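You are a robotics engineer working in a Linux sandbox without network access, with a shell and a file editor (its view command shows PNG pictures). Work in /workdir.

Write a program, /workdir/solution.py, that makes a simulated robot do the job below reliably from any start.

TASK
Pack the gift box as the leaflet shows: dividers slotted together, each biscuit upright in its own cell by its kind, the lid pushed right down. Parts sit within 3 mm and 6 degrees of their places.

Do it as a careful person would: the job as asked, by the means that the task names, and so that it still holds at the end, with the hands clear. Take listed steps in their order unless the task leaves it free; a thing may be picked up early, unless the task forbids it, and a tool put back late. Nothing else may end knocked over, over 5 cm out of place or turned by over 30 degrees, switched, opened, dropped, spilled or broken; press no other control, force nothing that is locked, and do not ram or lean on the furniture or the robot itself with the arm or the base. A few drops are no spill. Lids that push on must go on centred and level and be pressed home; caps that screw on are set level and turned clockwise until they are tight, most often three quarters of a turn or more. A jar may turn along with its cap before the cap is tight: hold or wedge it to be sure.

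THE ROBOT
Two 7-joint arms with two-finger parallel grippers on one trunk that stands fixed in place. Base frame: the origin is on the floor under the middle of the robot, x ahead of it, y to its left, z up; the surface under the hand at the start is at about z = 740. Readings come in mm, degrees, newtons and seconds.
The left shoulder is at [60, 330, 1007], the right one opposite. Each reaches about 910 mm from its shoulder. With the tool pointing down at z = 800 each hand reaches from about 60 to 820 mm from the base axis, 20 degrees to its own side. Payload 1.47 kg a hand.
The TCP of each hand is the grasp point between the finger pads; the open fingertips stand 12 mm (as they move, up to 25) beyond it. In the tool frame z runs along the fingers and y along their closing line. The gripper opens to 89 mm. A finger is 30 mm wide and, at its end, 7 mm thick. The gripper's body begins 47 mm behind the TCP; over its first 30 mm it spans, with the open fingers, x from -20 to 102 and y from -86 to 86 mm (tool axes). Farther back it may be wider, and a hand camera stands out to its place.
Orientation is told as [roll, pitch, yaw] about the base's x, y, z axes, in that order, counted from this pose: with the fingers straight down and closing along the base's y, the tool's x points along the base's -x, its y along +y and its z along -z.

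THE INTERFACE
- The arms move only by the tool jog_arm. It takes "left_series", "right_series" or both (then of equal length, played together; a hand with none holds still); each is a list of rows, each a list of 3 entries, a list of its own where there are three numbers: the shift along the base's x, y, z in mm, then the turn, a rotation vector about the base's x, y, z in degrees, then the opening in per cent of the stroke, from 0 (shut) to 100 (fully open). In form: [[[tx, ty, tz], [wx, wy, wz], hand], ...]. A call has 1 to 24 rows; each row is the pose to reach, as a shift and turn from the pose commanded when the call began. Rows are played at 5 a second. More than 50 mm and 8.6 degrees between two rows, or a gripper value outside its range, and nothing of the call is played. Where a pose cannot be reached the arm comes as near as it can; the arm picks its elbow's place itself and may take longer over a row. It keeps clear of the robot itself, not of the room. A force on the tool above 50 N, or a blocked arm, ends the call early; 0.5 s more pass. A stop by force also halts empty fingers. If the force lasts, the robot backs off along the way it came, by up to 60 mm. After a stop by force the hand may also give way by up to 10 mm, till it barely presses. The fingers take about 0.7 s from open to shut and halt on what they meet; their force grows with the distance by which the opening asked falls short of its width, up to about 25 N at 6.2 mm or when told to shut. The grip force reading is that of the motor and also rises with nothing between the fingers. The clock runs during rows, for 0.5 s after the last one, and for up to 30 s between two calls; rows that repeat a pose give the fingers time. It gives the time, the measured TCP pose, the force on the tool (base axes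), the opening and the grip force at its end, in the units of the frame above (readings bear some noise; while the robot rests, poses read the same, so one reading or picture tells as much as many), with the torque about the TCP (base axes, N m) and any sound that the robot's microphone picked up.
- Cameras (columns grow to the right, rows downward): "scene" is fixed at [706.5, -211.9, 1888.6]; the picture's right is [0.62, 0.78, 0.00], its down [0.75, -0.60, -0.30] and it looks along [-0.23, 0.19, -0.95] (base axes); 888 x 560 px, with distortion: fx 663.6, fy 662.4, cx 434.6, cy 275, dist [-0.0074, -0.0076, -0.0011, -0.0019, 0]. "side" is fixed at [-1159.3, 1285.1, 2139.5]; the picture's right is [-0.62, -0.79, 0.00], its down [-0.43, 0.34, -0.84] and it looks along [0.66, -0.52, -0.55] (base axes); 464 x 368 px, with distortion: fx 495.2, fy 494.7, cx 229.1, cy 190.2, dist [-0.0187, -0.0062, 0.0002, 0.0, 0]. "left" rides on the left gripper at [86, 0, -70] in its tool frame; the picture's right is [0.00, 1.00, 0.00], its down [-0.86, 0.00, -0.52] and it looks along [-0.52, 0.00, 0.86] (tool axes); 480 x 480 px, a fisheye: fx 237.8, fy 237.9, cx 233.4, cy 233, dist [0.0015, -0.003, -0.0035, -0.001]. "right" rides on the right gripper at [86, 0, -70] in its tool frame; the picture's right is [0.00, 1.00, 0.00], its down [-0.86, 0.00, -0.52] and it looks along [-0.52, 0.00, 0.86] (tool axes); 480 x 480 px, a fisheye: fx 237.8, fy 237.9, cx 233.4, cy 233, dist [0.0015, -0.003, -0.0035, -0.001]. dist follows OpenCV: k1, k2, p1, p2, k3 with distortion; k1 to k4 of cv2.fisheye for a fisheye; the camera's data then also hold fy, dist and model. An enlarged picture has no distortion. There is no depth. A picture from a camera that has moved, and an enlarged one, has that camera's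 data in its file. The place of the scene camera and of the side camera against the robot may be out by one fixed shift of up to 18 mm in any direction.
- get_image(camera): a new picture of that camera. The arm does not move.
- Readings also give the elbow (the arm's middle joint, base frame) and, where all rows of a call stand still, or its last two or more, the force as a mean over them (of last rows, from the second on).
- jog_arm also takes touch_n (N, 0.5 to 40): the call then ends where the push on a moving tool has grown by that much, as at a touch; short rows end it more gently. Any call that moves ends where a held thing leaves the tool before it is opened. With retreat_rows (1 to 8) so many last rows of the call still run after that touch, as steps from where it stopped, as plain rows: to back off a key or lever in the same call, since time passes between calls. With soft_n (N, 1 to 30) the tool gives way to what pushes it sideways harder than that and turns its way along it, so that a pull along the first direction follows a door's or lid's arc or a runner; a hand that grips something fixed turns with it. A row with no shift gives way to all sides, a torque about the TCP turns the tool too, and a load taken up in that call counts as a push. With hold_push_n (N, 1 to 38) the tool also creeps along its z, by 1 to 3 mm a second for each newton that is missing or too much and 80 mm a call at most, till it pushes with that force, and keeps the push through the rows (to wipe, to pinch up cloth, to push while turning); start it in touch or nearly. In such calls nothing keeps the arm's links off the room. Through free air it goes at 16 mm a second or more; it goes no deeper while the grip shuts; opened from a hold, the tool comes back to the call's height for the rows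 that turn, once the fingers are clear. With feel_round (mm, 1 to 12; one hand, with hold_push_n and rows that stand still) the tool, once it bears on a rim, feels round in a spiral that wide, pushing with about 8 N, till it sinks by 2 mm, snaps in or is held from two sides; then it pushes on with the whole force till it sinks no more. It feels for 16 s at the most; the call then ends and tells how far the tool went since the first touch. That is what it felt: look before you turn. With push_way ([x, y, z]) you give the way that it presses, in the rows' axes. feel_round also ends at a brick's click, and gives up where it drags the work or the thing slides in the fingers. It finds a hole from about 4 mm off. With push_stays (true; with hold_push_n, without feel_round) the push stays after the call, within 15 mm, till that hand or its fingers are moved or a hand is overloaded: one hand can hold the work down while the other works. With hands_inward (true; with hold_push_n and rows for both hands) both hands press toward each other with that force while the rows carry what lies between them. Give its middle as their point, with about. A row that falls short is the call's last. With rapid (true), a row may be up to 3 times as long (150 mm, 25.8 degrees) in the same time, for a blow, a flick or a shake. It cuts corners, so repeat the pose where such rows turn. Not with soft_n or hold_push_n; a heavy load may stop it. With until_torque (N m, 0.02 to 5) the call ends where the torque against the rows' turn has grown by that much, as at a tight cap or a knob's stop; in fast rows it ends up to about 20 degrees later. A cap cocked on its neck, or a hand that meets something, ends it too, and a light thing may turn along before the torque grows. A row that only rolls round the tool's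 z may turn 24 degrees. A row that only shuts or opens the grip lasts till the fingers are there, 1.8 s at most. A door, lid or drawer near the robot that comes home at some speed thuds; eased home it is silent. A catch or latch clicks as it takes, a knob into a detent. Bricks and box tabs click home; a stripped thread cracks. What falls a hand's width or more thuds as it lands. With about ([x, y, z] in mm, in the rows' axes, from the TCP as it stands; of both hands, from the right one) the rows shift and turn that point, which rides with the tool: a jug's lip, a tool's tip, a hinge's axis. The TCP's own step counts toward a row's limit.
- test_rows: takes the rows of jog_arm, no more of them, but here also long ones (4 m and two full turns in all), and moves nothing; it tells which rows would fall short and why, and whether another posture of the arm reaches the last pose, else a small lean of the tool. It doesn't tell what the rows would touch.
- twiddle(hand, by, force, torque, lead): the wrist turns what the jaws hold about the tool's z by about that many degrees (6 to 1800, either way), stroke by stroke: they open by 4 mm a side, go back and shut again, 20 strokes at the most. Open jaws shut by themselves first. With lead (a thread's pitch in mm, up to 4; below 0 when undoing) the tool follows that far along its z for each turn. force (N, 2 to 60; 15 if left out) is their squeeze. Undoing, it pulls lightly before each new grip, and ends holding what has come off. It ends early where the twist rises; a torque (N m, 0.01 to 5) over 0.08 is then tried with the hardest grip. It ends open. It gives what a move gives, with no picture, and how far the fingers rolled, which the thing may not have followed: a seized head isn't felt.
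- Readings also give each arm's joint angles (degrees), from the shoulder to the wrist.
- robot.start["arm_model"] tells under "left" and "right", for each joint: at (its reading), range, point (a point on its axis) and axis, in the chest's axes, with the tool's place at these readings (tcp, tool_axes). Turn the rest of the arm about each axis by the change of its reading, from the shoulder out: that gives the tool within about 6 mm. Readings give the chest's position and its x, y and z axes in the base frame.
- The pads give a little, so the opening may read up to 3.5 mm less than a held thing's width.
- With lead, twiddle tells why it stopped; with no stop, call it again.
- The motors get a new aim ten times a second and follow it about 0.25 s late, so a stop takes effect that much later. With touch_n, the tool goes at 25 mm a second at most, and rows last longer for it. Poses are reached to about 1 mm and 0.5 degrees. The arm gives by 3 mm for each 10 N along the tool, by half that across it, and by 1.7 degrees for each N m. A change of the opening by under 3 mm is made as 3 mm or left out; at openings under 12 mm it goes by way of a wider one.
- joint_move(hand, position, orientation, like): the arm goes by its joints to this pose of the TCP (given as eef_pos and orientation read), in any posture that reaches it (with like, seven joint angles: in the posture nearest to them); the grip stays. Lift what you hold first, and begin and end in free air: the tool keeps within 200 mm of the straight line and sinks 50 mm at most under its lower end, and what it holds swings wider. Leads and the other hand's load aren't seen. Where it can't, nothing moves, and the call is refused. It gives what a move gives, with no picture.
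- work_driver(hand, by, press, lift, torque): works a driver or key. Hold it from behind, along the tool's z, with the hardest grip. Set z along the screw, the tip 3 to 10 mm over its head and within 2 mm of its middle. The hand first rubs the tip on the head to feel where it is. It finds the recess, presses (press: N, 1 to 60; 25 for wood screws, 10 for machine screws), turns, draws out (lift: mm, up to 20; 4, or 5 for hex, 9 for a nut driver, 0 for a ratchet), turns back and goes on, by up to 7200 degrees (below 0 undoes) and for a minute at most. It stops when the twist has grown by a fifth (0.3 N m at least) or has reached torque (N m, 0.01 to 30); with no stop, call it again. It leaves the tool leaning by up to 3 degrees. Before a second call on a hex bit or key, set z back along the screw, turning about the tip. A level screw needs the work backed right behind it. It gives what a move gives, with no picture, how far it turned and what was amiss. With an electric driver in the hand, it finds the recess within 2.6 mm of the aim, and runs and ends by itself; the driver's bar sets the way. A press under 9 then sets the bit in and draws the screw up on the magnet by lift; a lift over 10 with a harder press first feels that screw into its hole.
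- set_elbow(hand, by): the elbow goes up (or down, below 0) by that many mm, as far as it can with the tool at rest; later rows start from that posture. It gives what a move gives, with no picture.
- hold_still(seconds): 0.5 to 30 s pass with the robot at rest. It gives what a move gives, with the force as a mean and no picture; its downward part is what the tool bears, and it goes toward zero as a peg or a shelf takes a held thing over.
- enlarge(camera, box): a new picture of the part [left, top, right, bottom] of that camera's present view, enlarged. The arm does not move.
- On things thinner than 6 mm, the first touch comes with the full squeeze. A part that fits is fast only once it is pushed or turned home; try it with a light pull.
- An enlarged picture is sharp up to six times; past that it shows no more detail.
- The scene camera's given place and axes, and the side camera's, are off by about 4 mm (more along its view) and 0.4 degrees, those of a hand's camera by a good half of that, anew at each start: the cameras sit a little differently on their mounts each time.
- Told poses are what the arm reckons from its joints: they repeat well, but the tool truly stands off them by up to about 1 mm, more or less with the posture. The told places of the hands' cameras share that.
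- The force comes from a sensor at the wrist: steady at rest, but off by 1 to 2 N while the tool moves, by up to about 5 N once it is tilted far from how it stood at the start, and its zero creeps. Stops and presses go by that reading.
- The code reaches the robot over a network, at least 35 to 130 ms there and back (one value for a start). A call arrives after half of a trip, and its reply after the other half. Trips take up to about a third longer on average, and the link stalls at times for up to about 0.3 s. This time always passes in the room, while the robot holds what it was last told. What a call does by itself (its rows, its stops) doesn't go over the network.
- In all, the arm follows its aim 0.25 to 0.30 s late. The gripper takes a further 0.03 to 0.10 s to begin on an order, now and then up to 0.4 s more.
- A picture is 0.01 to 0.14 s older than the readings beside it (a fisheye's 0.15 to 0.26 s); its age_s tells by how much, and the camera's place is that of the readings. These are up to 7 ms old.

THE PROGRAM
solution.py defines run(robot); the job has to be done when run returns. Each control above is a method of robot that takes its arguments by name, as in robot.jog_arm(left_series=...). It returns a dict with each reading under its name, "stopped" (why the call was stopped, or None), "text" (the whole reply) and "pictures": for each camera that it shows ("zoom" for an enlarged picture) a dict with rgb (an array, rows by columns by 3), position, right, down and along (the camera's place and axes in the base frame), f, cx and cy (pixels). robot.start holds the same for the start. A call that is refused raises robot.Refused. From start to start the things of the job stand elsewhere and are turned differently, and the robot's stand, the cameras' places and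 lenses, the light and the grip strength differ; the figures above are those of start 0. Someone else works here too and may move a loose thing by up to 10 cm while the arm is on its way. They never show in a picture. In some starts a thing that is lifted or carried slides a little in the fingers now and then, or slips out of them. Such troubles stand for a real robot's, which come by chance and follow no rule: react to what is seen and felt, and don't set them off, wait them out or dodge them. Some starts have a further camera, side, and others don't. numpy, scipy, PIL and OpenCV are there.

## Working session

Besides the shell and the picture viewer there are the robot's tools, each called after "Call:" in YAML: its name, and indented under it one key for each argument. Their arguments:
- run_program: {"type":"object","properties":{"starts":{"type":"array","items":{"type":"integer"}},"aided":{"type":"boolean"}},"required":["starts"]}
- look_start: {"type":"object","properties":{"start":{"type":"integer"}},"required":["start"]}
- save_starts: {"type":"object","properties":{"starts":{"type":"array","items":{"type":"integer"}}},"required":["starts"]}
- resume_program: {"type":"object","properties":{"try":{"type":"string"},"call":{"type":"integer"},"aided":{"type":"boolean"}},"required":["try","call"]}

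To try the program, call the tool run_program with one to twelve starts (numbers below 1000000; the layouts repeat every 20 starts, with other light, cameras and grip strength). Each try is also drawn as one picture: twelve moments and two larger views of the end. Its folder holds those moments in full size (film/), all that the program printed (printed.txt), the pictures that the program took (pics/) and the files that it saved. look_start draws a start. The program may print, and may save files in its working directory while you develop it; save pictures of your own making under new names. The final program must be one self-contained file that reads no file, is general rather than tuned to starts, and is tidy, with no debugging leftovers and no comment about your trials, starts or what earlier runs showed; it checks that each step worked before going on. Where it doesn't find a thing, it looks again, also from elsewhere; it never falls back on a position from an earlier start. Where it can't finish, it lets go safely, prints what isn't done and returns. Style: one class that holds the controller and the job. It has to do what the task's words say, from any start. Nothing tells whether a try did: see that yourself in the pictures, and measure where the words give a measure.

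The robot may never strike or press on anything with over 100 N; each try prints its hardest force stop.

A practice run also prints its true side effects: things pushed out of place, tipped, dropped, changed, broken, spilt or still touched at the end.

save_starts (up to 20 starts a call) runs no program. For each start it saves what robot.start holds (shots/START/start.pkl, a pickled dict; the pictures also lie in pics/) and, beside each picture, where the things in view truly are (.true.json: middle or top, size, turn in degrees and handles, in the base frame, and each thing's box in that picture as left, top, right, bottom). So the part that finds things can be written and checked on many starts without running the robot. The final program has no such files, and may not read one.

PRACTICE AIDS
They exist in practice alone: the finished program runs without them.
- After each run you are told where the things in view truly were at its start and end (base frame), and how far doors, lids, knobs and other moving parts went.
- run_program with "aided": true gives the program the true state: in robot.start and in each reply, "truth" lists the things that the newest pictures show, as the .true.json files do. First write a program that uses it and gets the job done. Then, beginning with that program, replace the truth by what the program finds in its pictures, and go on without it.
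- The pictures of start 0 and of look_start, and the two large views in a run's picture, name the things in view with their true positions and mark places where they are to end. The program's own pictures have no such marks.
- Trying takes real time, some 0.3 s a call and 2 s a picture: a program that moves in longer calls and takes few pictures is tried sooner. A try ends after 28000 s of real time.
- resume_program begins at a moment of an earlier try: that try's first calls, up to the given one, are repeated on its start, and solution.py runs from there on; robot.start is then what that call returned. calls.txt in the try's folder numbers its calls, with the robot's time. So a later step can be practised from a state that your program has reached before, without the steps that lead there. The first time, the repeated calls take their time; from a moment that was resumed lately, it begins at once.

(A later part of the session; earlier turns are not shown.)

```bash
cd /workdir && wc -l src/* && ls dev && cat dev/build.sh && cat dev/tail.py
```

```text
  195 src/a_geometry.py
   67 src/b_pictures.py
  211 src/c_shapes.py
  130 src/d_biscuits.py
   90 src/e_dividers.py
  742 src/g_packer.py
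 1435 total
ba_box.py
ba_lid.py
base.py
base2.py
build.sh
collect_tail.py
held.py
lab.py
mont.py
mounts.pkl
moved.py
pk.py
placed.py
rect.py
s1.py
s2.py
st53.py
t1.py
t2.py
t3.py
t4.py
t5.py
t6.py
t7.py
t8.py
tail.py
u1.py
u2.py
u3.py
u3b.py
u4.py
u5.py
u6.py
vis0.py
x_drops.py
x_grip.py
x_noop.py
x_nudge.py
#!/bin/bash
# build.sh final | dev [extra file]
cd /workdir
if [ "$1" = final ]; then cat src/[a-z]_*.py > solution.py; else cat src/[a-z]_*.py dev/tail.py $2 > solution.py; fi
python3 -m py_compile solution.py && wc -l solution.py


# ======================= development only =======================
import pickle as _pk, functools as _ft, sys as _sys, traceback as _tb
np.set_printoptions(suppress=True, precision=2, linewidth=200)
_LOG = open('log.txt', 'w', buffering=1)
_P = [None]
def _log(*a): print('%6.1f' % _P[0].now['time'], *a, file=_LOG)
def _fmt(x):
    if isinstance(x, np.ndarray) and x.shape == (4, 4):
        return 'T(%.1f %.1f %.1f|%.1f t%.1f)' % (*x[:3, 3], heading(x) if x[2, 2] > 0.01 else tool_yaw(x), np.degrees(np.arccos(min(1, abs(x[2, 2])))))
    if isinstance(x, SimpleNamespace):
        if hasattr(x, 'rgb'): return 'v%s' % getattr(x, 'n', '?')
        if hasattr(x, 'frame'): return 'D(%s s%.2f b%.2f)' % (_fmt(x.frame), getattr(x, 'score', 0), getattr(x, 'breadth', 0))
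        if hasattr(x, 'score'): return 'B(%s %s t%.0f s%.2f)' % (x.kind, x.place.round(1), angle_between(x.axis, UP), x.score)
        if hasattr(x, 'outline'): return 'S%d' % (2 * x.size[0]) if hasattr(x, 'size') else 'plate'
        if hasattr(x, 'place'): return 'R(%s)' % x.place.round(1)
    if isinstance(x, (list, tuple)): return '[' + ' '.join(_fmt(y) for y in x[:14]) + ']'
    if isinstance(x, np.ndarray): return str(x.round(1)).replace('\n', '') if x.size < 10 else 'arr'
    if isinstance(x, float): return '%.2f' % x
    return str(x)
def _wrap(f, name, method, enter=True):
    @_ft.wraps(f)
    def g(*a, **k):
        b = a[1:] if method else a
        if enter: _log('>', name, *map(_fmt, b))
        r = f(*a, **k)
        _log('<' if enter else ' ', name, *([] if enter else map(_fmt, b[:3])), '=', _fmt(r))
        return r
    return g
_QUIET = set('tool width holds play way move feel grip rise travel stops park easiest either_way look effort awkwardness missed lies_free middle obstacles seek_lid find clamp close_in lift look_from look_down look_over view_box pack is_loose seated best_grip pinch put_back'.split())
for _n, _f in list(vars(Packer).items()):
    if callable(_f) and not _n.startswith('_') and _n not in _QUIET: setattr(Packer, _n, _wrap(_f, _n, True))
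for _n in ('fit_shape', 'size_up_biscuit', 'seek_frame', 'seek_biscuits', 'seek_dividers', 'size_up_divider', 'seated_biscuit', 'seek_change'):
    globals()[_n] = _wrap(globals()[_n], _n, False, False)
_fm = fit_mount
def fit_mount(*a):
    r = _fm(*a); _log('  mount', r[0][:3, 3], Rotation.from_matrix(r[0][:3, :3]).as_rotvec(degrees=True), _fmt(r[1]), round(r[2], 2)); return r
class _Robot:
    def __init__(s, r): s.r = r; s.start = r.start; s.Refused = r.Refused; s.pic = None; s.calls = 0
    def __getattr__(s, n):
        def g(**k):
            s.calls += 1
            r = getattr(s.r, n)(**k)
            if n == 'get_image': s.pic = r
            if n in ('jog_arm', 'joint_move'):
                h = k.get('hand') or ('left' if 'left_series' in k else 'right')
                snd = [l[:90] for l in r['text'].split('\n') if any(w in l for w in ('thud', 'click', 'crack', 'short'))]
                if r['stopped'] or snd or 'touch_n' in k:
                    _log('  call', s.calls, h, r[h + '_eef_pos'], r[h + '_orientation'], 'F', r[h + '_force'], 'M', r[h + '_moment'], 'w', r[h + '_grip_width'], (r['stopped'] or '')[:120], *snd)
            return r
        return g
_look = Packer.look
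_N = [0]
_LAST = {}
def _inhand(s, hand, r):
    if not s.holds(hand) or not r.get('truth'): return []
    T = s.tool(hand)
    t = min(r['truth'], key=lambda t: np.linalg.norm(t['centre'] - apply(T, (0, 0, 28))))
    return ['HELD', t['name'][:9], apply(inverse(T), t['centre']).round(1), 'yaw', round(wrap(t['yaw'] - tool_yaw(T), 180), 1), 'tilt', t['tilt'], 'F', s.now[hand + '_gripper_force']]
def _look2(s, hand):
    v = _look(s, hand); _N[0] += 1; v.n = _N[0]; r = s.robot.pic
    _pk.dump(dict(pic=r['pictures'][hand], truth=r.get('truth'), now={k: x for k, x in s.now.items() if k.startswith(hand)}, hand=hand, mount=s.mount[hand], box=s.box), open('v%d.pkl' % v.n, 'wb'))
    _log('  look v%d' % v.n, 'call', s.robot.calls, hand, _fmt(v.tool), 'w', s.width(hand), 'J3 %.0f' % s.now[hand + '_joint angles'][2], *_inhand(s, hand, r))
    return v
Packer.look = _look2
def _new(robot):
    p = Packer(_Robot(robot)); _P[0] = p
    return p
def run(robot):
    p = _new(robot)
    try: p.pack()
    except Exception: _tb.print_exc(); _log(_tb.format_exc())
```

```bash
cd /workdir && cat src/a_geometry* src/b_pictures*
```

```text
"""Packs the biscuit gift box: dividers, biscuits, lid. Lengths are in mm, angles in degrees."""
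from contextlib import suppress
from itertools import chain, product
from types import SimpleNamespace

import cv2
import numpy as np
from scipy.linalg import block_diag
from scipy.optimize import least_squares
from scipy.spatial.transform import Rotation

# The robot.
SIDE = {'left': 1, 'right': -1}
OTHER = {'left': 'right', 'right': 'left'}
SHOULDER = {hand: np.array([60, 330 * side, 1007]) for hand, side in SIDE.items()}
STROKE = 88.8
TOOL_DOWN = np.diag([-1.0, 1.0, -1.0])
CAMERA_PLACE = (86, 0, -70)
CAMERA_AXES = np.column_stack([[0, 1, 0], [-0.8561, 0, -0.5168], [-0.5168, 0, 0.8561]])
X, Y, UP = np.eye(3)

# The work.
TABLE = 740.0
TRAY = TABLE + 10
BOX = np.array([106.0, 80.5, 42.0])  # half length, half width, height
WALL = 3.0
FLOOR = TABLE + 4
RIM = TABLE + BOX[2]
LID = np.array([110.3, 84.8, 23.0])
WINDOW = np.array([93.15, 67.65])
DIVIDER_HEIGHT = 24.0
DIVIDER_THICKNESS = 2.6
LONG, SHORT = 204.0, 153.0
BISCUIT_HALF_HEIGHT = 16.0
LEAFLET, LEAFLET_LEAN = (425, 300), 28

# The leaflet, in its order and in the box's frame. Dividers: length, x, y, turn.
DIVIDERS = [(LONG, 0, 25.5, 0), (LONG, 0, -25.5, 0),
            (SHORT, 0, 0, 90), (SHORT, 51, 0, 90), (SHORT, -51, 0, 90)]
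CELLS = {'chocolate': [(76.5, 51), (76.5, -51), (-76.5, 51), (-76.5, -51)],
         'vanilla': [(76.5, 0), (-76.5, 0), (25.5, 51), (-25.5, -51)],
         'pistachio': [(-25.5, 51), (25.5, -51), (25.5, 0), (-25.5, 0)]}


# ---------------------------------------------------------------- geometry

def pose(place=(0, 0, 0), axes=np.eye(3)):
    result = np.eye(4)
    result[:3, :3], result[:3, 3] = axes, place
    return result


def twist(x=0, y=0, z=0, about_x=0, about_y=0, about_z=0):
    """A shift and a turn (rotation vector) as a pose."""
    return pose((x, y, z), Rotation.from_rotvec([about_x, about_y, about_z], degrees=True).as_matrix())


def level(x, y, z, yaw=0):
    return twist(x, y, z, 0, 0, yaw)


def downward(x, y, z, yaw):
    """The pose of a tool that points straight down."""
    return level(x, y, z, yaw) @ pose(axes=TOOL_DOWN)


def inverse(frame):
    return pose(-frame[:3, :3].T @ frame[:3, 3], frame[:3, :3].T)


def apply(frame, points):
    return np.asarray(points, float) @ frame[:3, :3].T + frame[:3, 3]


def raised(frame, by):
    return level(0, 0, by) @ frame


def unit(vectors):
    vectors = np.asarray(vectors, float)
    return vectors / (np.linalg.norm(vectors, axis=-1, keepdims=True) + 1e-12)


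def wrap(angle, period=360):
    return (angle + period / 2) % period - period / 2


def heading(frame):
    """How far a frame is turned about the vertical, its tilt aside."""
    _, _, z, w = Rotation.from_matrix(frame[:3, :3]).as_quat()
    return wrap(2 * np.degrees(np.arctan2(z, w)))


def tool_yaw(tool):
    return heading(tool @ pose(axes=TOOL_DOWN))


def standing_on(place, axis):
    """A frame at a place whose z is this axis."""
    across = unit(np.cross(axis, (1, 0.01, 0.1)))
    return pose(place, np.column_stack([np.cross(across, axis), across, axis]))


def turn_between(start, end):
    return Rotation.from_matrix(end[:3, :3] @ start[:3, :3].T).as_rotvec(degrees=True)


def angle_between(a, b):
    return np.degrees(np.arccos(np.clip(unit(a) @ unit(b), -1, 1)))


def near(a, b, distance, angle):
    return np.linalg.norm(a[:3, 3] - b[:3, 3]) < distance and np.linalg.norm(turn_between(a, b)) < angle


def apart(a, b):
    """The distance between two points, seen from above."""
    return np.hypot(a[0] - b[0], a[1] - b[1])


def ramp(values, low, high):
    return np.clip((values - low) / (high - low), 0, 1)


def search(score, middle, scatter, rounds):
    """Seeks the best score by rounds of random tries, each drawn round the best of the round before."""
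    random = np.random.default_rng(0)
    steps = random.standard_normal((300, len(scatter))) @ scatter
    for _ in range(rounds):
        tries = middle + steps
        scores = score(tries)
        best = tries[np.argsort(-scores)[:20]]
        steps = random.standard_normal((150, 20)) @ (best - (middle + best.mean(0)) / 2) / np.sqrt(20)
        middle = best.mean(0)
    return middle, scores.max()


def azimuth(hand, place):
    return np.degrees(np.arctan2(place[1] - SHOULDER[hand][1], place[0] - SHOULDER[hand][0]))


def wrist_angle(hand, tool):
    """The last joint's angle when the tool points downward and the elbow is up."""
    return wrap(SIDE[hand] * (180 + tool_yaw(tool) - azimuth(hand, tool[:3, 3])))


def overreach(hand, tool):
    """By how much a pose lies beyond the arm's easy reach."""
    x, y, z = apply(inverse(tool), SHOULDER[hand])
    return max(np.hypot(np.hypot(x, y) - 76, z + 247) - 632, 0)


def cramp(hand, tool):
    """By how much a pose lies too near the shoulder."""
    return max(185 - apart(tool[:3, 3], SHOULDER[hand]), 0)


def fingertip(opening):
    """How far the fingertips stand beyond the TCP."""
    return np.interp(opening, [0, 22, 42, 53, 67, 89], [24.4, 25.1, 23.8, 22.4, 19.4, 12.2])


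def hand_blocks(opening):
    """One half of a hand as blocks in the tool's frame, each given by two corners: from the fingertip to the wrist."""
    tip, half = fingertip(opening), opening / 2
    return np.array([[(-15, 0, tip - 16), (15, half + 8.5, tip)], [(-15, 0, tip - 40), (15, half + 13, tip - 16)],
                     [(-20, 0, -47), (20, half + 28, tip - 38)], [(-40, 0, -130), (108, 62, -47)],
                     [(-55, 0, -330), (55, 55, -130)]])


def hand_points(tool, opening):
    """Points all over a hand."""
    shares = np.array(list(product(np.linspace(0, 1, 4), np.linspace(-1, 1, 5), np.linspace(0, 1, 5))))
    return apply(tool, np.vstack([low + (high - low) * shares for low, high in hand_blocks(opening)]))


def clearance(tool, opening, points):
    """The gap between a hand and the nearest of these points; below 0 where one is inside it."""
    local, blocks = apply(inverse(tool), points)[:, None], hand_blocks(opening)
    gaps = np.maximum(blocks[:, 0] - local, local - blocks[:, 1])
    gaps[..., 1] = np.abs(local[..., 1]) - blocks[:, 1, 1]
    return (np.linalg.norm(np.maximum(gaps, 0), axis=-1) + np.minimum(gaps.max(-1), 0)).min(initial=1000)


def sweep(hand, start, goal, wrist_now, step):
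    """Poses on the straight way to a goal; they spin the way that keeps the wrist off its stop."""
    wrist = wrist_angle(hand, goal) - wrist_now
    swing = azimuth(hand, goal[:3, 3]) - azimuth(hand, start[:3, 3]) + SIDE[hand] * wrist
    spin = swing + wrap(tool_yaw(goal) - tool_yaw(start) - swing)
    spun = level(0, 0, 0, spin) @ start
    lean = spun[:3, :3].T @ turn_between(spun, goal)
    shift = goal[:3, 3] - start[:3, 3]
    count = int(max(np.linalg.norm(shift) / step, (abs(spin) + np.linalg.norm(lean)) / 8.3)) + 1
    return [pose(start[:3, 3] + shift * share, (level(0, 0, 0, spin * share) @ start @ twist(0, 0, 0, *lean * share))[:3, :3])
            for share in np.arange(1, count + 1) / count]


# ---------------------------------------------------------------- pictures

def make_view(picture, tool, opening, mount):
    """A hand camera's picture with its geometry; mount corrects the camera's told pose."""
    axes = Rotation.from_matrix(np.column_stack([picture['right'], picture['down'], picture['along']]))
    told = pose(picture['position'], axes.as_matrix())
    view = SimpleNamespace(told=told, camera=told @ mount, tool=tool, opening=opening,
                           rgb=cv2.GaussianBlur(picture['rgb'].astype(np.float32), (0, 0), 0.6),
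                           focal=np.array([picture['f'], picture['fy']]),
                           centre=np.array([picture['cx'], picture['cy']]), lens=picture['dist'])
    view.eye = view.camera[:3, 3]
    free = np.zeros(view.rgb.shape[:2], np.uint8)
    cv2.circle(free, tuple(np.int32(view.centre)), 250, 1, -1)
    free[int(view.centre[1]) + 130:] = 0
    tip, half = fingertip(opening), opening / 2
    for side in (1, -1):
        for part in (((tip, 8), (tip - 38, 13)), ((tip - 36, 22), (-47, max(22, 58 - half)))):
            corners = [(x, side * (half + y), z) for x in (-15, 16) for z, thick in part for y in (0, thick)]
            cv2.fillConvexPoly(free, cv2.convexHull(np.int32(project(view, apply(tool, corners)) + 0.5)), 0)
    view.free = free.astype(np.float32)
    return view


def lens_factor(view, angle):
    return np.polyval([*view.lens[::-1], 1], angle ** 2)


def project(view, points):
    local = apply(inverse(view.camera), points)
    radius = np.linalg.norm(local[..., :2], axis=-1) + 1e-9
    angle = np.minimum(np.arctan2(radius, local[..., 2]), 1.35)
    return local[..., :2] * (angle * lens_factor(view, angle) / radius)[..., None] * view.focal + view.centre


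def sight(view, pixels):
    """The unit rays through these pixels, in the base frame."""
    flat = (pixels - view.centre) / view.focal
    angle = bent = np.linalg.norm(flat, axis=-1) + 1e-12
    for _ in range(4):
        angle = bent / lens_factor(view, angle)
    local = np.concatenate([flat * (np.sin(angle) / bent)[..., None], np.cos(angle)[..., None]], -1)
    return local @ view.camera[:3, :3].T


def sample(image, pixels):
    pixels = np.asarray(pixels, np.float32)
    values = cv2.remap(image, pixels.reshape(-1, pixels.shape[-2], 2), None, cv2.INTER_LINEAR)
    return values.reshape(pixels.shape[:-1] + image.shape[2:])


def colours(rgb):
    """Brightness, warmth (blue to red) and tint (green to magenta), all as logarithms.

    Shade and the light's colour move the first two, but hardly the tint."""
    red, green, blue = np.moveaxis(np.log(rgb + 6), -1, 0)
    return np.stack([(red + green + blue) / 3, red - blue, red + blue - 2 * green], -1)


def plan(view, height, middle, reach, grain):
    """The picture laid out on a level plane: its points, their colours and which are seen."""
    steps = np.arange(-reach, reach + grain / 2, grain)
    x, y = np.meshgrid(middle[0] + steps, middle[1] + steps)
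    points = np.dstack([x, y, np.full_like(x, height)])
    pixels = project(view, points)
    return points, colours(sample(view.rgb, pixels)), sample(view.free, pixels) > 0.99
```

```bash
cd /workdir && cat src/c_shapes* src/d_biscuits* src/e_dividers*
```

```text
# ---------------------------------------------------------------- box, lid, leaflet

def oblong(size, profile):
    """The magenta box or lid, with its frame under its middle; profile lists its side's corners as (inset, height)."""
    def outline(eye):
        for out, way, half, reach in ((X, Y, size[0], size[1] - 7), (Y, X, size[1], size[0] - 7)):
            for sign in (1, -1):
                inset, height = max(profile, key=lambda p: (half - p[0] - sign * eye @ out) / (eye[2] - p[1]))
                for step in np.linspace(-reach, reach, int(reach / 1.5)):
                    yield sign * out * (half - inset) + way * step + UP * height, way, sign * out

    return SimpleNamespace(size=size, outline=outline, tint=1)


def plate(length):
    """A yellow divider, with its frame in its middle."""
    def outline(eye):
        for way, first, second in ((X, Y, UP), (UP, X, Y), (Y, UP, X)):
            reach = max(half @ way - 4, 0.4)
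            for a, b in product((first, -first), (second, -second)):
                if (eye @ a > half @ first) != (eye @ b > half @ second):
                    for step in np.linspace(-reach, reach, max(int(reach / 1.5), 5)):
                        yield (a + b) * half + way * step, way, b if eye @ a > half @ first else a

    half = np.array([length, DIVIDER_THICKNESS, DIVIDER_HEIGHT]) / 2
    return SimpleNamespace(outline=outline, tint=-1)


BOX_SHAPE = oblong(BOX, [(0, 0), (0, BOX[2] - 1.7), (1, BOX[2])])
LID_SHAPE = oblong(LID, [(0, 0), (0, LID[2])])


def trace(view, form, frame, reach):
    """Seeks the step in tint within reach pixels of each point of a shape's silhouette."""
    points, along, outward = map(np.array, zip(*form.outline(apply(inverse(frame), view.eye))))
    pixels = project(view, apply(frame, points))
    tangent = unit(project(view, apply(frame, points + along)) - pixels)
    normal = tangent[:, ::-1] * [-1, 1]
    normal *= np.sign(np.sum((project(view, apply(frame, points + outward)) - pixels) * normal, 1))[:, None]
    steps = np.arange(-reach - 2, reach + 2.01, 0.25)
    lines = pixels[:, None] + normal[:, None] * steps[:, None]
    rgb = np.mean([sample(view.rgb, lines + tangent[:, None] * side) for side in (-0.6, 0, 0.6)], 0)
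    tint = np.maximum(form.tint * colours(rgb)[..., 2], -0.12)
    ink = form.tint * rgb @ [1, -2, 1]
    steps, drop, slope = steps[8:-8], tint[:, 2:-14] - tint[:, 14:-2], ink[:, 5:-11] - ink[:, 11:-5]
    coarse = np.argmax(drop * (1 - 0.4 * (steps / reach) ** 2), 1)
    fine = np.argmax(np.where(np.abs(steps - steps[coarse, None]) <= 1.5, slope, 0), 1).clip(2, len(steps) - 3)
    index = np.arange(len(points))
    before, peak, after = (slope[index, fine + k] for k in (-2, 0, 2))
    offset = steps[fine] + 0.5 * np.clip(0.5 * (before - after) / np.minimum(before - 2 * peak + after, -1e-6), -1, 1)
    seen = np.min([sample(view.free, pixels + normal * k) for k in (-2, 0, 2.5)], 0) > 0.5
    found = seen & (drop[index, coarse] > (0.25 if form.tint > 0 else 0.12)) & (peak >= np.maximum(before, after))
    return SimpleNamespace(points=points[found], along=along[found], seen=along[seen],
                           rays=sight(view, pixels + normal * offset[:, None])[found] @ view.camera[:3, :3])


def misfit(edges, camera, frame):
    """By how many pixels the traced edges miss the shape."""
    local = inverse(camera) @ frame
    planes = unit(np.cross(apply(local, edges.points), edges.along @ local[:3, :3].T))
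    return 238 * np.sum(planes * edges.rays, 1)


def tamed(errors):
    """Errors in pixels, shrunk where they are large, so that stray edges count for little."""
    return 0.5 * np.arcsinh(errors / 0.5)


def fit_shape(views, form, frame, spread, reaches=(8, 4, 2)):
    """Fits a shape to its edges. spread tells how far it may be off in each of its own six freedoms.

    Returns its frame, or None where the pictures don't bear it out."""
    spread = np.array(spread, float)
    free = np.flatnonzero(spread)
    change = np.zeros(6)

    def errors(values):
        change[free] = values
        moved = frame @ twist(*change)
        return np.concatenate([tamed(misfit(t, v.camera, moved)) for t, v in zip(traces, views)] + [values / spread[free]])

    for reach in reaches:
        traces = [trace(view, form, frame @ twist(*change), reach) for view in views]
        result = least_squares(errors, change[free])
        change[free] = result.x
    seen = np.vstack([t.seen for t in traces]).sum(0)
    fitting = np.vstack([t.along for t in traces])[np.abs(result.fun[:-len(free)]) < tamed(1.2)].sum(0)
    ends_missing = spread[0] and fitting[1:].sum() < max(2, 0.3 * seen[1:].sum())
    if ends_missing or fitting.sum() < 0.4 * seen.sum() or fitting[0] < 15:
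        return None
    return frame @ twist(*change)


def fit_mount(views, box):
    """Finds how the camera sits on the hand from views of the box; returns that, the box and the misfit."""
    values = np.zeros(9)

    def unpack(x):
        return twist(*x[:6]), box @ level(x[6], x[7], 0, x[8])

    def errors(x):
        mount, frame = unpack(x)
        return np.concatenate([misfit(t, v.told @ mount, frame) for t, v in zip(traces, views)]
                              + [x[:3] / 2, x[3:6] / 0.1])

    for reach in (9, 4, 2):
        mount, frame = unpack(values)
        for view in views:
            view.camera = view.told @ mount
        traces = [trace(view, BOX_SHAPE, frame, reach) for view in views]
        values = least_squares(errors, values, loss='soft_l1', f_scale=0.3).x
    mount, frame = unpack(values)
    share = min(np.sum(np.abs(misfit(t, v.told @ mount, frame)) < 1) / max(len(t.seen), 1) for t, v in zip(traces, views))
    return mount, frame, share


def seek_frame(view, lid, base=TABLE):
    """Finds the box, or the lid, which looks like it but has a ribbon, anywhere in a view and at about this height."""
    form = LID_SHAPE if lid else BOX_SHAPE
    top, band, grain = form.size[2], 16 if lid else 4, 3
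    magenta = 0
    for height, weight in ((top - 1, 0.6), (top - 6 if lid else 8, 0.4)):
        points, colour, seen = plan(view, base + height, view.eye, 450, grain)
        magenta = magenta + weight * np.where(seen, ramp(colour[..., 2], 0.15, 0.5), 0.4)
    x, y = np.meshgrid(*[np.arange(-48, 49) * grain] * 2)
    candidates = []
    for yaw in range(0, 180, 3):
        local = apply(level(0, 0, 0, -yaw), np.dstack([x, y, 0 * x]))
        ring = np.abs(np.max(np.abs(local[..., :2]) - form.size[:2], -1) + band / 2) < band / 2
        score = cv2.matchTemplate(np.float32(magenta), np.float32(ring / ring.sum()), cv2.TM_CCORR)
        for _ in range(2):
            _, best, _, (column, row) = cv2.minMaxLoc(score)
            candidates.append((best, *points[row + 48, column + 48, :2], yaw))
            cv2.circle(score, (column, row), 40, 0, -1)
    tried = []
    for best, x, y, yaw in sorted(candidates, reverse=True):
        if best < 0.55 or len(tried) == 5:
            break
        if any(apart((x, y), other) < 12 and abs(wrap(yaw - other[2], 180)) < 5 for other in tried):
            continue
        tried.append((x, y, yaw))
        frame = fit_shape([view], form, level(x, y, base, yaw), (20, 20, 15, 8 * lid, 8 * lid, 10), (12, 8, 4, 2))
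        if frame is not None and ribboned(view, form, frame) == lid and (lid or abs(frame[2, 3] - TABLE) < 13):
            return frame
    return None


def ribboned(view, form, frame):
    """Whether a ribbon crosses the long sides near their middle."""
    spots = [(x, side * (form.size[1] - 2), form.size[2]) for side in (1, -1) for x in range(-30, 31, 2)]
    pixels = project(view, apply(frame, spots))
    return bool(np.sum((colours(sample(view.rgb, pixels))[:, 2] < 0) & (sample(view.free, pixels) > 0.5)) >= 4)


def within(frame, half, points, margin=0):
    """Which points lie over an oblong."""
    return np.all(np.abs(apply(inverse(frame), points)[..., :2]) < np.add(half[:2], margin), -1)


def blobs(mask, points, least):
    """The points of each patch of a plan that has at least so many of them."""
    count, labels, stats, _ = cv2.connectedComponentsWithStats(np.uint8(mask))
    return [points[labels == k] for k in range(1, count) if stats[k, cv2.CC_STAT_AREA] >= least]


def seek_leaflet(views, box):
    """Points all over the leaflet, which leans back from the longest near edge of the largest white patch."""
    paper = False
    for view in views:
        points, colour, seen = plan(view, TABLE + 1, box[:3, 3], 560, 3)
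        wood = np.median(colour[seen & within(box, BOX, points, 60) & ~within(box, BOX, points, 20)], 0)
        white = colour[..., 0] - wood[0] - 0.6 * (colour[..., 1] - wood[1])
        paper = paper | (seen & (white > 0.55) & (np.abs(colour[..., 2]) < 0.2))
    paper &= ~within(box, BOX, points, 3) & (points[..., 0] > box[0, 3])
    paper = cv2.morphologyEx(np.uint8(paper), cv2.MORPH_OPEN, np.ones((3, 3)))
    patches = blobs(cv2.morphologyEx(paper, cv2.MORPH_CLOSE, np.ones((3, 3))), points, 1500)
    if not patches:
        return None
    hull = cv2.approxPolyDP(cv2.convexHull(np.float32(max(patches, key=len)[:, :2])), 7, True)[:, 0]
    start, end = max(zip(hull, np.roll(hull, -1, 0)), key=lambda edge: edge[0][1] - edge[1][1])
    left_end = level(*start, TABLE, np.degrees(np.arctan2(*(start - end))) * -1)
    across, up = np.meshgrid(np.arange(0, LEAFLET[0] + 1, 12), np.arange(0, LEAFLET[1] + 1, 12))
    lean = np.radians(LEAFLET_LEAN)
    return apply(left_end, np.dstack([up * np.sin(lean), -across, up * np.cos(lean)])).reshape(-1, 3)


def covers(points, eye, place):
    """Whether a sheet, given by points all over it, stands in the line of sight to a place."""
    ray = unit(place - eye)
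    return np.linalg.norm(np.cross(points - eye, ray), axis=1).min(initial=1000) < 10


def hide_lid(view, lid):
    """Takes what a lid's frame and ribbon cover out of a view; its window stays."""
    rows, columns = np.indices(view.free.shape)
    rays = sight(view, np.dstack([columns, rows])) @ lid[:3, :3]
    eye = apply(inverse(lid), view.eye)
    top, bottom = (np.abs(eye + rays * (height - eye[2]) / np.minimum(rays[..., 2:], -1e-3))[..., :2]
                   for height in (LID[2], 0))
    window = np.all(top < WINDOW - 2, -1) & (top[..., 0] > 11) & np.all(bottom < LID[:2] - 6, -1)
    beside = np.any(top > LID[:2] + 2, -1) & np.any(bottom > LID[:2] + 2, -1)
    view.free *= window | beside


def rim_points(frame, half, heights):
    """Points round an oblong at these heights."""
    points = [(a, b) for a in np.linspace(-1, 1, 27) for b in (-1, 1)]
    points += [point[::-1] for point in points]
    return apply(frame, [(a * half[0], b * half[1], z) for a, b in points for z in heights])


# ---------------------------------------------------------------- biscuits

# A biscuit as rings (radius, height over its middle): the iced top and the paper cup.
ICING = np.array([(19.4, -1.2), (19.5, 4.5), (18.2, 8.2), (14.8, 12.2), (8, 15.2), (0, 16)])
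CUP = np.array([(17, -16), (20.6, -1.5)])
AROUND = np.column_stack([f(np.linspace(0, 2 * np.pi, 32, endpoint=False)) for f in (np.cos, np.sin)])
SKIN = np.array([(*way * radius, height) for radius, height in (*ICING, *CUP) for way in AROUND[::2]])
CONTRAST = np.array([2.0, 2.5, 3.5])  # the weights of brightness, warmth and tint
PATCH, PATCH_GRAIN = 60, 0.5


def likeness(colour, kind):
    """How well colours suit a kind's icing, the icing of any kind (None) or the paper 'cup', from 0 to 1."""
    warmth, tint = colour[..., 1], colour[..., 2]
    if kind is None:
        return np.max([likeness(colour, other) for other in CELLS], 0)
    if kind == 'cup':
        return ramp(warmth, 0.5, 0.25) * ramp(np.abs(tint), 0.25, 0.12) * ramp(colour[..., 0], 3.6, 4.2)
    if kind == 'pistachio':
        return ramp(tint, -0.4, -0.65)
    if kind == 'vanilla':
        return ramp(tint, -0.06, -0.16) * ramp(tint, -0.7, -0.55)
    return ramp(tint, 0.04, 0.12) * ramp(tint, 0.55, 0.4) * ramp(warmth, -0.2, 0.1)


def seek_biscuits(view, height=TRAY + 18):
    """Round patches of a biscuit's size and colour: (kind, place); the kind is None where only the cup shows."""
    grain = 2
    points, colour, seen = plan(view, height, view.eye, 420, grain)
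    smooth, inside = (cv2.GaussianBlur(colour, (0, 0), size / grain) for size in (2, 6))
    rings = [np.roll(smooth, tuple(np.int32(way * 28 / grain)), (0, 1)) for way in AROUND[::2]]
    contrasts = np.sort([np.linalg.norm((inside - ring) * CONTRAST, axis=-1).clip(0, 1.5) for ring in rings], 0)
    score = cv2.GaussianBlur(np.float32(contrasts[:8].mean(0)), (0, 0), 2)
    darker = np.median([ring[..., 0] for ring in rings], 0) - inside[..., 0]
    whole = cv2.erode(np.uint8(seen), cv2.getStructuringElement(cv2.MORPH_ELLIPSE, (19, 19)), borderValue=0) > 0
    found = []
    for row, column in np.argwhere((score > 0.45) & (score == cv2.dilate(score, np.ones((17, 17)))) & whole):
        core = smooth[row - 5:row + 6, column - 5:column + 6]
        likes = {kind: likeness(core, kind).mean() for kind in CELLS}
        likes['chocolate'] *= darker[row, column] > -0.35
        kind = max(likes, key=likes.get)
        if likes[kind] + likeness(core, 'cup').mean() * (darker[row, column] < -0.25) > 0.4:
            found.append((kind if likes[kind] > 0.2 else None, points[row, column]))
    return found


def face_on(view, place, kind):
    """The part of a view round a place, as if seen face on."""
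    toward = unit(view.eye - place)
    across = unit(np.cross(toward, view.camera[:3, 1]))
    frame = pose(place, np.column_stack([across, np.cross(toward, across), toward]))
    x, y = np.meshgrid(*[np.arange(-PATCH, PATCH, PATCH_GRAIN)] * 2)
    pixels = project(view, apply(frame, np.dstack([x, y, 0 * x])))
    colour = colours(cv2.GaussianBlur(sample(view.rgb, pixels), (0, 0), 0.8))
    smooth = cv2.GaussianBlur(colour, (0, 0), 1.5)
    return SimpleNamespace(frame=frame, distance=np.linalg.norm(view.eye - place), free=sample(view.free, pixels),
                           colour=np.float32(colour * CONTRAST),
                           likes=[np.float32(likeness(smooth, part)) for part in (kind, 'cup')])


def silhouette(patch, rings, places, axes):
    """The outline of a stack of rings in a patch, for many poses at once: poses by directions by 2."""
    places, axes = apply(inverse(patch.frame), places), axes @ patch.frame[:3, :3]
    ways = np.column_stack([AROUND, np.zeros(len(AROUND))])
    radial = unit(ways - (axes @ ways.T)[..., None] * axes[:, None])
    points = (places[:, None, None] + rings[:, 1:] * axes[:, None, None] + rings[:, :1] * radial[:, :, None])
    flat = points[..., :2] * patch.distance / (patch.distance - points[..., 2:])
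    outermost = np.argmax(np.einsum('pkri,ki->pkr', flat, AROUND), -1)
    return np.take_along_axis(flat, outermost[..., None, None], 2)[:, :, 0]


def evidence(patch, places, axes):
    """How well a patch bears out each of many poses of a biscuit; about 1 for a true one."""
    def read(image, points):
        return sample(image, (points + PATCH) / PATCH_GRAIN)

    outlines = [silhouette(patch, rings, places, axes) for rings in (ICING, CUP)]
    facing = axes @ patch.frame[:3, 2]
    total = 0
    for own, other, like, in_front in zip(outlines, outlines[::-1], patch.likes, (facing > 0, facing <= 0)):
        beyond = np.max(own @ AROUND.T - np.sum(other * AROUND, -1)[:, None], -1)
        shown = np.where(in_front[:, None], 1, ramp(beyond, 0.5, 2.5)) * read(patch.free, own)
        step = np.linalg.norm(read(patch.colour, own - AROUND * 1.1) - read(patch.colour, own + AROUND * 1.1), axis=-1)
        inner, outer = read(like, own - AROUND * 2.5), read(like, own + AROUND * 2.5)
        worth = np.tanh(step) * (0.4 + 0.6 * inner) + 0.25 * (inner - outer) - 0.25
        total = total + np.mean(shown * worth, 1) * np.where(in_front, 1, 0.6)
    return total


def fit_biscuit(views, kind, place, axis, spread, sway, rounds=10):
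    """Searches round a pose; spread (3 by 3) scales the random shifts, sway the random turns of the axis."""
    def score(tries):
        return np.mean([evidence(patch, tries[:, :3], unit(tries[:, 3:])) for patch in patches], 0)

    patches = [face_on(view, place, kind) for view in views]
    best, worth = search(score, np.concatenate([place, axis]), block_diag(spread, np.radians(sway) * np.eye(3)), rounds)
    return SimpleNamespace(kind=kind, place=best[:3], axis=unit(best[3:]), score=worth)


def size_up_biscuit(views, kind, place):
    """The pose of a biscuit near a place: flat on its base or its top, tilted or on its side. None if there's none."""
    flat = fit_biscuit(views, kind, place, UP if kind else -UP, np.diag([4, 4, 7]), 0)
    free = fit_biscuit(views, kind, flat.place, flat.axis, np.eye(3) * 2, 15, 14)
    if free.score < 0.6 or kind is None:
        starts = [-flat.axis] + [np.append(way, 0) for way in AROUND[::4]]
        free = max([free] + [fit_biscuit(views, kind, place, axis, np.diag([5, 5, 7]), 18, 14) for axis in starts],
                   key=lambda biscuit: biscuit.score)
    best = free if angle_between(free.axis, flat.axis) > 10 and free.score > flat.score + 0.04 else flat
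    return best if best.score > 0.35 else None


def seated_biscuit(views, kind, middle):
    """Where a biscuit of this kind stands upright in the cell with this middle, or None if none does."""
    biscuit = fit_biscuit(views, kind, middle, UP, np.diag([2.5, 2.5, 0]), 0, 6)
    top = biscuit.place + [(*way * radius, 14) for way in AROUND for radius in (5, 10, 14)]
    iced = np.mean([likeness(colours(sample(view.rgb, project(view, top))), kind) for view in views])
    return biscuit.place if biscuit.score > 0.38 and iced > 0.7 and apart(biscuit.place, middle) < 7.5 else None


def seek_change(before, after):
    """The place in the box where two views of it, each with the box's frame, differ by a biscuit. None if nowhere."""
    x, y = np.meshgrid(*[np.arange(-half, half, 2.0) for half in BOX[:2]])
    points = np.dstack([x, y, np.full_like(x, 30)])
    old, new = (cv2.GaussianBlur(colours(sample(view.rgb, project(view, apply(box, points)))), (0, 0), 1)
                for view, box in (before, after))
    change = np.linalg.norm((new - old - np.median(new - old, (0, 1))) * CONTRAST, axis=-1)
    change = cv2.GaussianBlur(ramp(change, 0.3, 0.8), (0, 0), 6)
    return apply(after[1], points.reshape(-1, 3)[change.argmax()]) if change.max() > 0.3 else None


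# ---------------------------------------------------------------- loose dividers

def yellowness(colour):
    return ramp(colour[..., 2], -0.04, -0.2) * ramp(colour[..., 1], -0.3, 0)


def seek_dividers(view, length):
    """Yellow strips as long as a divider: the frame at the middle of each, how well it suits and how broad it is."""
    grain = 2
    points, colour, seen = plan(view, TRAY + DIVIDER_HEIGHT / 2, view.eye, 360, grain)
    yellow, cells = np.float32(yellowness(colour) * seen), length / grain
    candidates = []
    for yaw in np.arange(0, 180, 1.5):
        turn = cv2.getRotationMatrix2D((len(yellow) // 2,) * 2, yaw, 1)
        turned, places = (cv2.warpAffine(np.float32(image), turn, yellow.shape) for image in (yellow, points))
        pieces, spots, broad = (cv2.blur(turned, size) for size in ((11, 1), (5, 3), (int(cells) | 1, 13)))
        line = np.sort([np.roll(pieces, round(share * cells), 1) for share in np.linspace(-0.41, 0.41, 8)], 0)[:2].mean(0)
        beyond = np.maximum(*(np.roll(spots, side * round(0.53 * cells + 3), 1) for side in (1, -1)))
        score = line + 0.2 * broad - 0.5 * beyond
        for peak in zip(*np.nonzero((score > 0.55) & (score == cv2.dilate(score, np.ones((9, 31)))))):
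            candidates.append(SimpleNamespace(place=places[peak], frame=level(*places[peak], yaw),
                                              score=score[peak], breadth=broad[peak]))
    strips = []
    for strip in sorted(candidates, key=lambda strip: -strip.score):
        if not any(lies_along(strip.frame, other.frame, 14) for other in strips):
            strips.append(strip)
    return strips


def lies_along(frame, other, distance):
    """Whether one strip lies on the line of another."""
    return within(other, (80, distance), frame[:3, 3]) and abs(frame[:3, 0] @ other[:3, 0]) > np.cos(np.radians(20))


def fit_divider(views, length, frame):
    """Searches for a divider round a frame; returns the best frame and its score."""
    def moved(tries):
        turns = Rotation.from_matrix(frame[:3, :3]) * Rotation.from_euler('xyz', tries[..., 3:], degrees=True)
        return apply(frame, tries[..., :3]), turns.as_matrix()

    def step(view, image, points, outward):
        inner, outer = (sample(image, project(view, points + outward * k)) for k in (-1, 1))
        return np.mean(np.tanh((outer[..., 1] - inner[..., 1]) / 0.2) * inner[..., 2] * outer[..., 2], 1)

    def score(tries):
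        middle, axes = moved(tries)
        middle, along, normal, up = (part[:, None] for part in (middle, *axes.transpose(2, 0, 1)))
        line = middle + np.linspace(-0.47, 0.47, 14)[:, None] * length * along
        across = middle + np.array([[-8], [0], [8]]) * up
        total = 0
        for view, image in zip(views, images):
            out = unit(np.cross(along, view.eye - middle))
            corner = sum(np.sign(np.sum(out * way, -1, keepdims=True)) * way * size / 2
                         for way, size in ((normal, DIVIDER_THICKNESS), (up, DIVIDER_HEIGHT)))
            face = sample(image, project(view, np.hstack([line + up * 7, line - up * 7])))
            total = total + 0.3 * np.mean(face[..., 0] * face[..., 2], 1)
            for side in (1, -1):
                total += 0.25 * step(view, image, line + side * corner, side * 1.5 * out)
                total += 0.1 * step(view, image, across + side * along * length / 2, side * 2.5 * along)
        return total / len(views)

    images = [np.float32(np.dstack([yellowness(colour), colour[..., 2].clip(-0.5, 0), view.free]))
              for view in views for colour in [colours(view.rgb)]]
    best, worth = search(score, np.zeros(6), np.diag([6, 6, 6, 20, 4, 3]), 14)
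    return pose(*moved(best)), worth


def slot_depth(views, length, frame):
    """How plainly a divider's slots show where they belong in this frame."""
    spots, side = ((-51, 0, 51), 1) if length == LONG else ((-25.5, 25.5), -1)
    points = apply(frame, [[[(x + beside, 0, side * z) for z in (5, 7, 9, 11)] for x in spots] for beside in (0, -6, 6)])
    steps = []
    for view in views:
        slot, *beside = colours(sample(view.rgb, project(view, points))) * CONTRAST
        steps.append(np.linalg.norm(slot - beside, axis=-1).min(0).mean(-1))
    return np.max(steps, 0).min()


def size_up_divider(views, length, rough):
    """A divider's frame from close views, however it lies, with z toward its top edge. None if it isn't there."""
    fits = [fit_divider(views, length, rough @ twist(about_x=roll)) for roll in range(0, 180, 45)]
    for frame, _ in sorted(fits, key=lambda fit: -fit[1]):
        frame = fit_shape(views, plate(length), frame, (5, 5, 5, 20, 3, 3), (5, 3, 2))
        if frame is not None:
            frame = max(frame, frame @ twist(about_x=180), key=lambda frame: slot_depth(views, length, frame))
            if slot_depth(views, length, frame) > 0.4:
                return frame
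    return None
```

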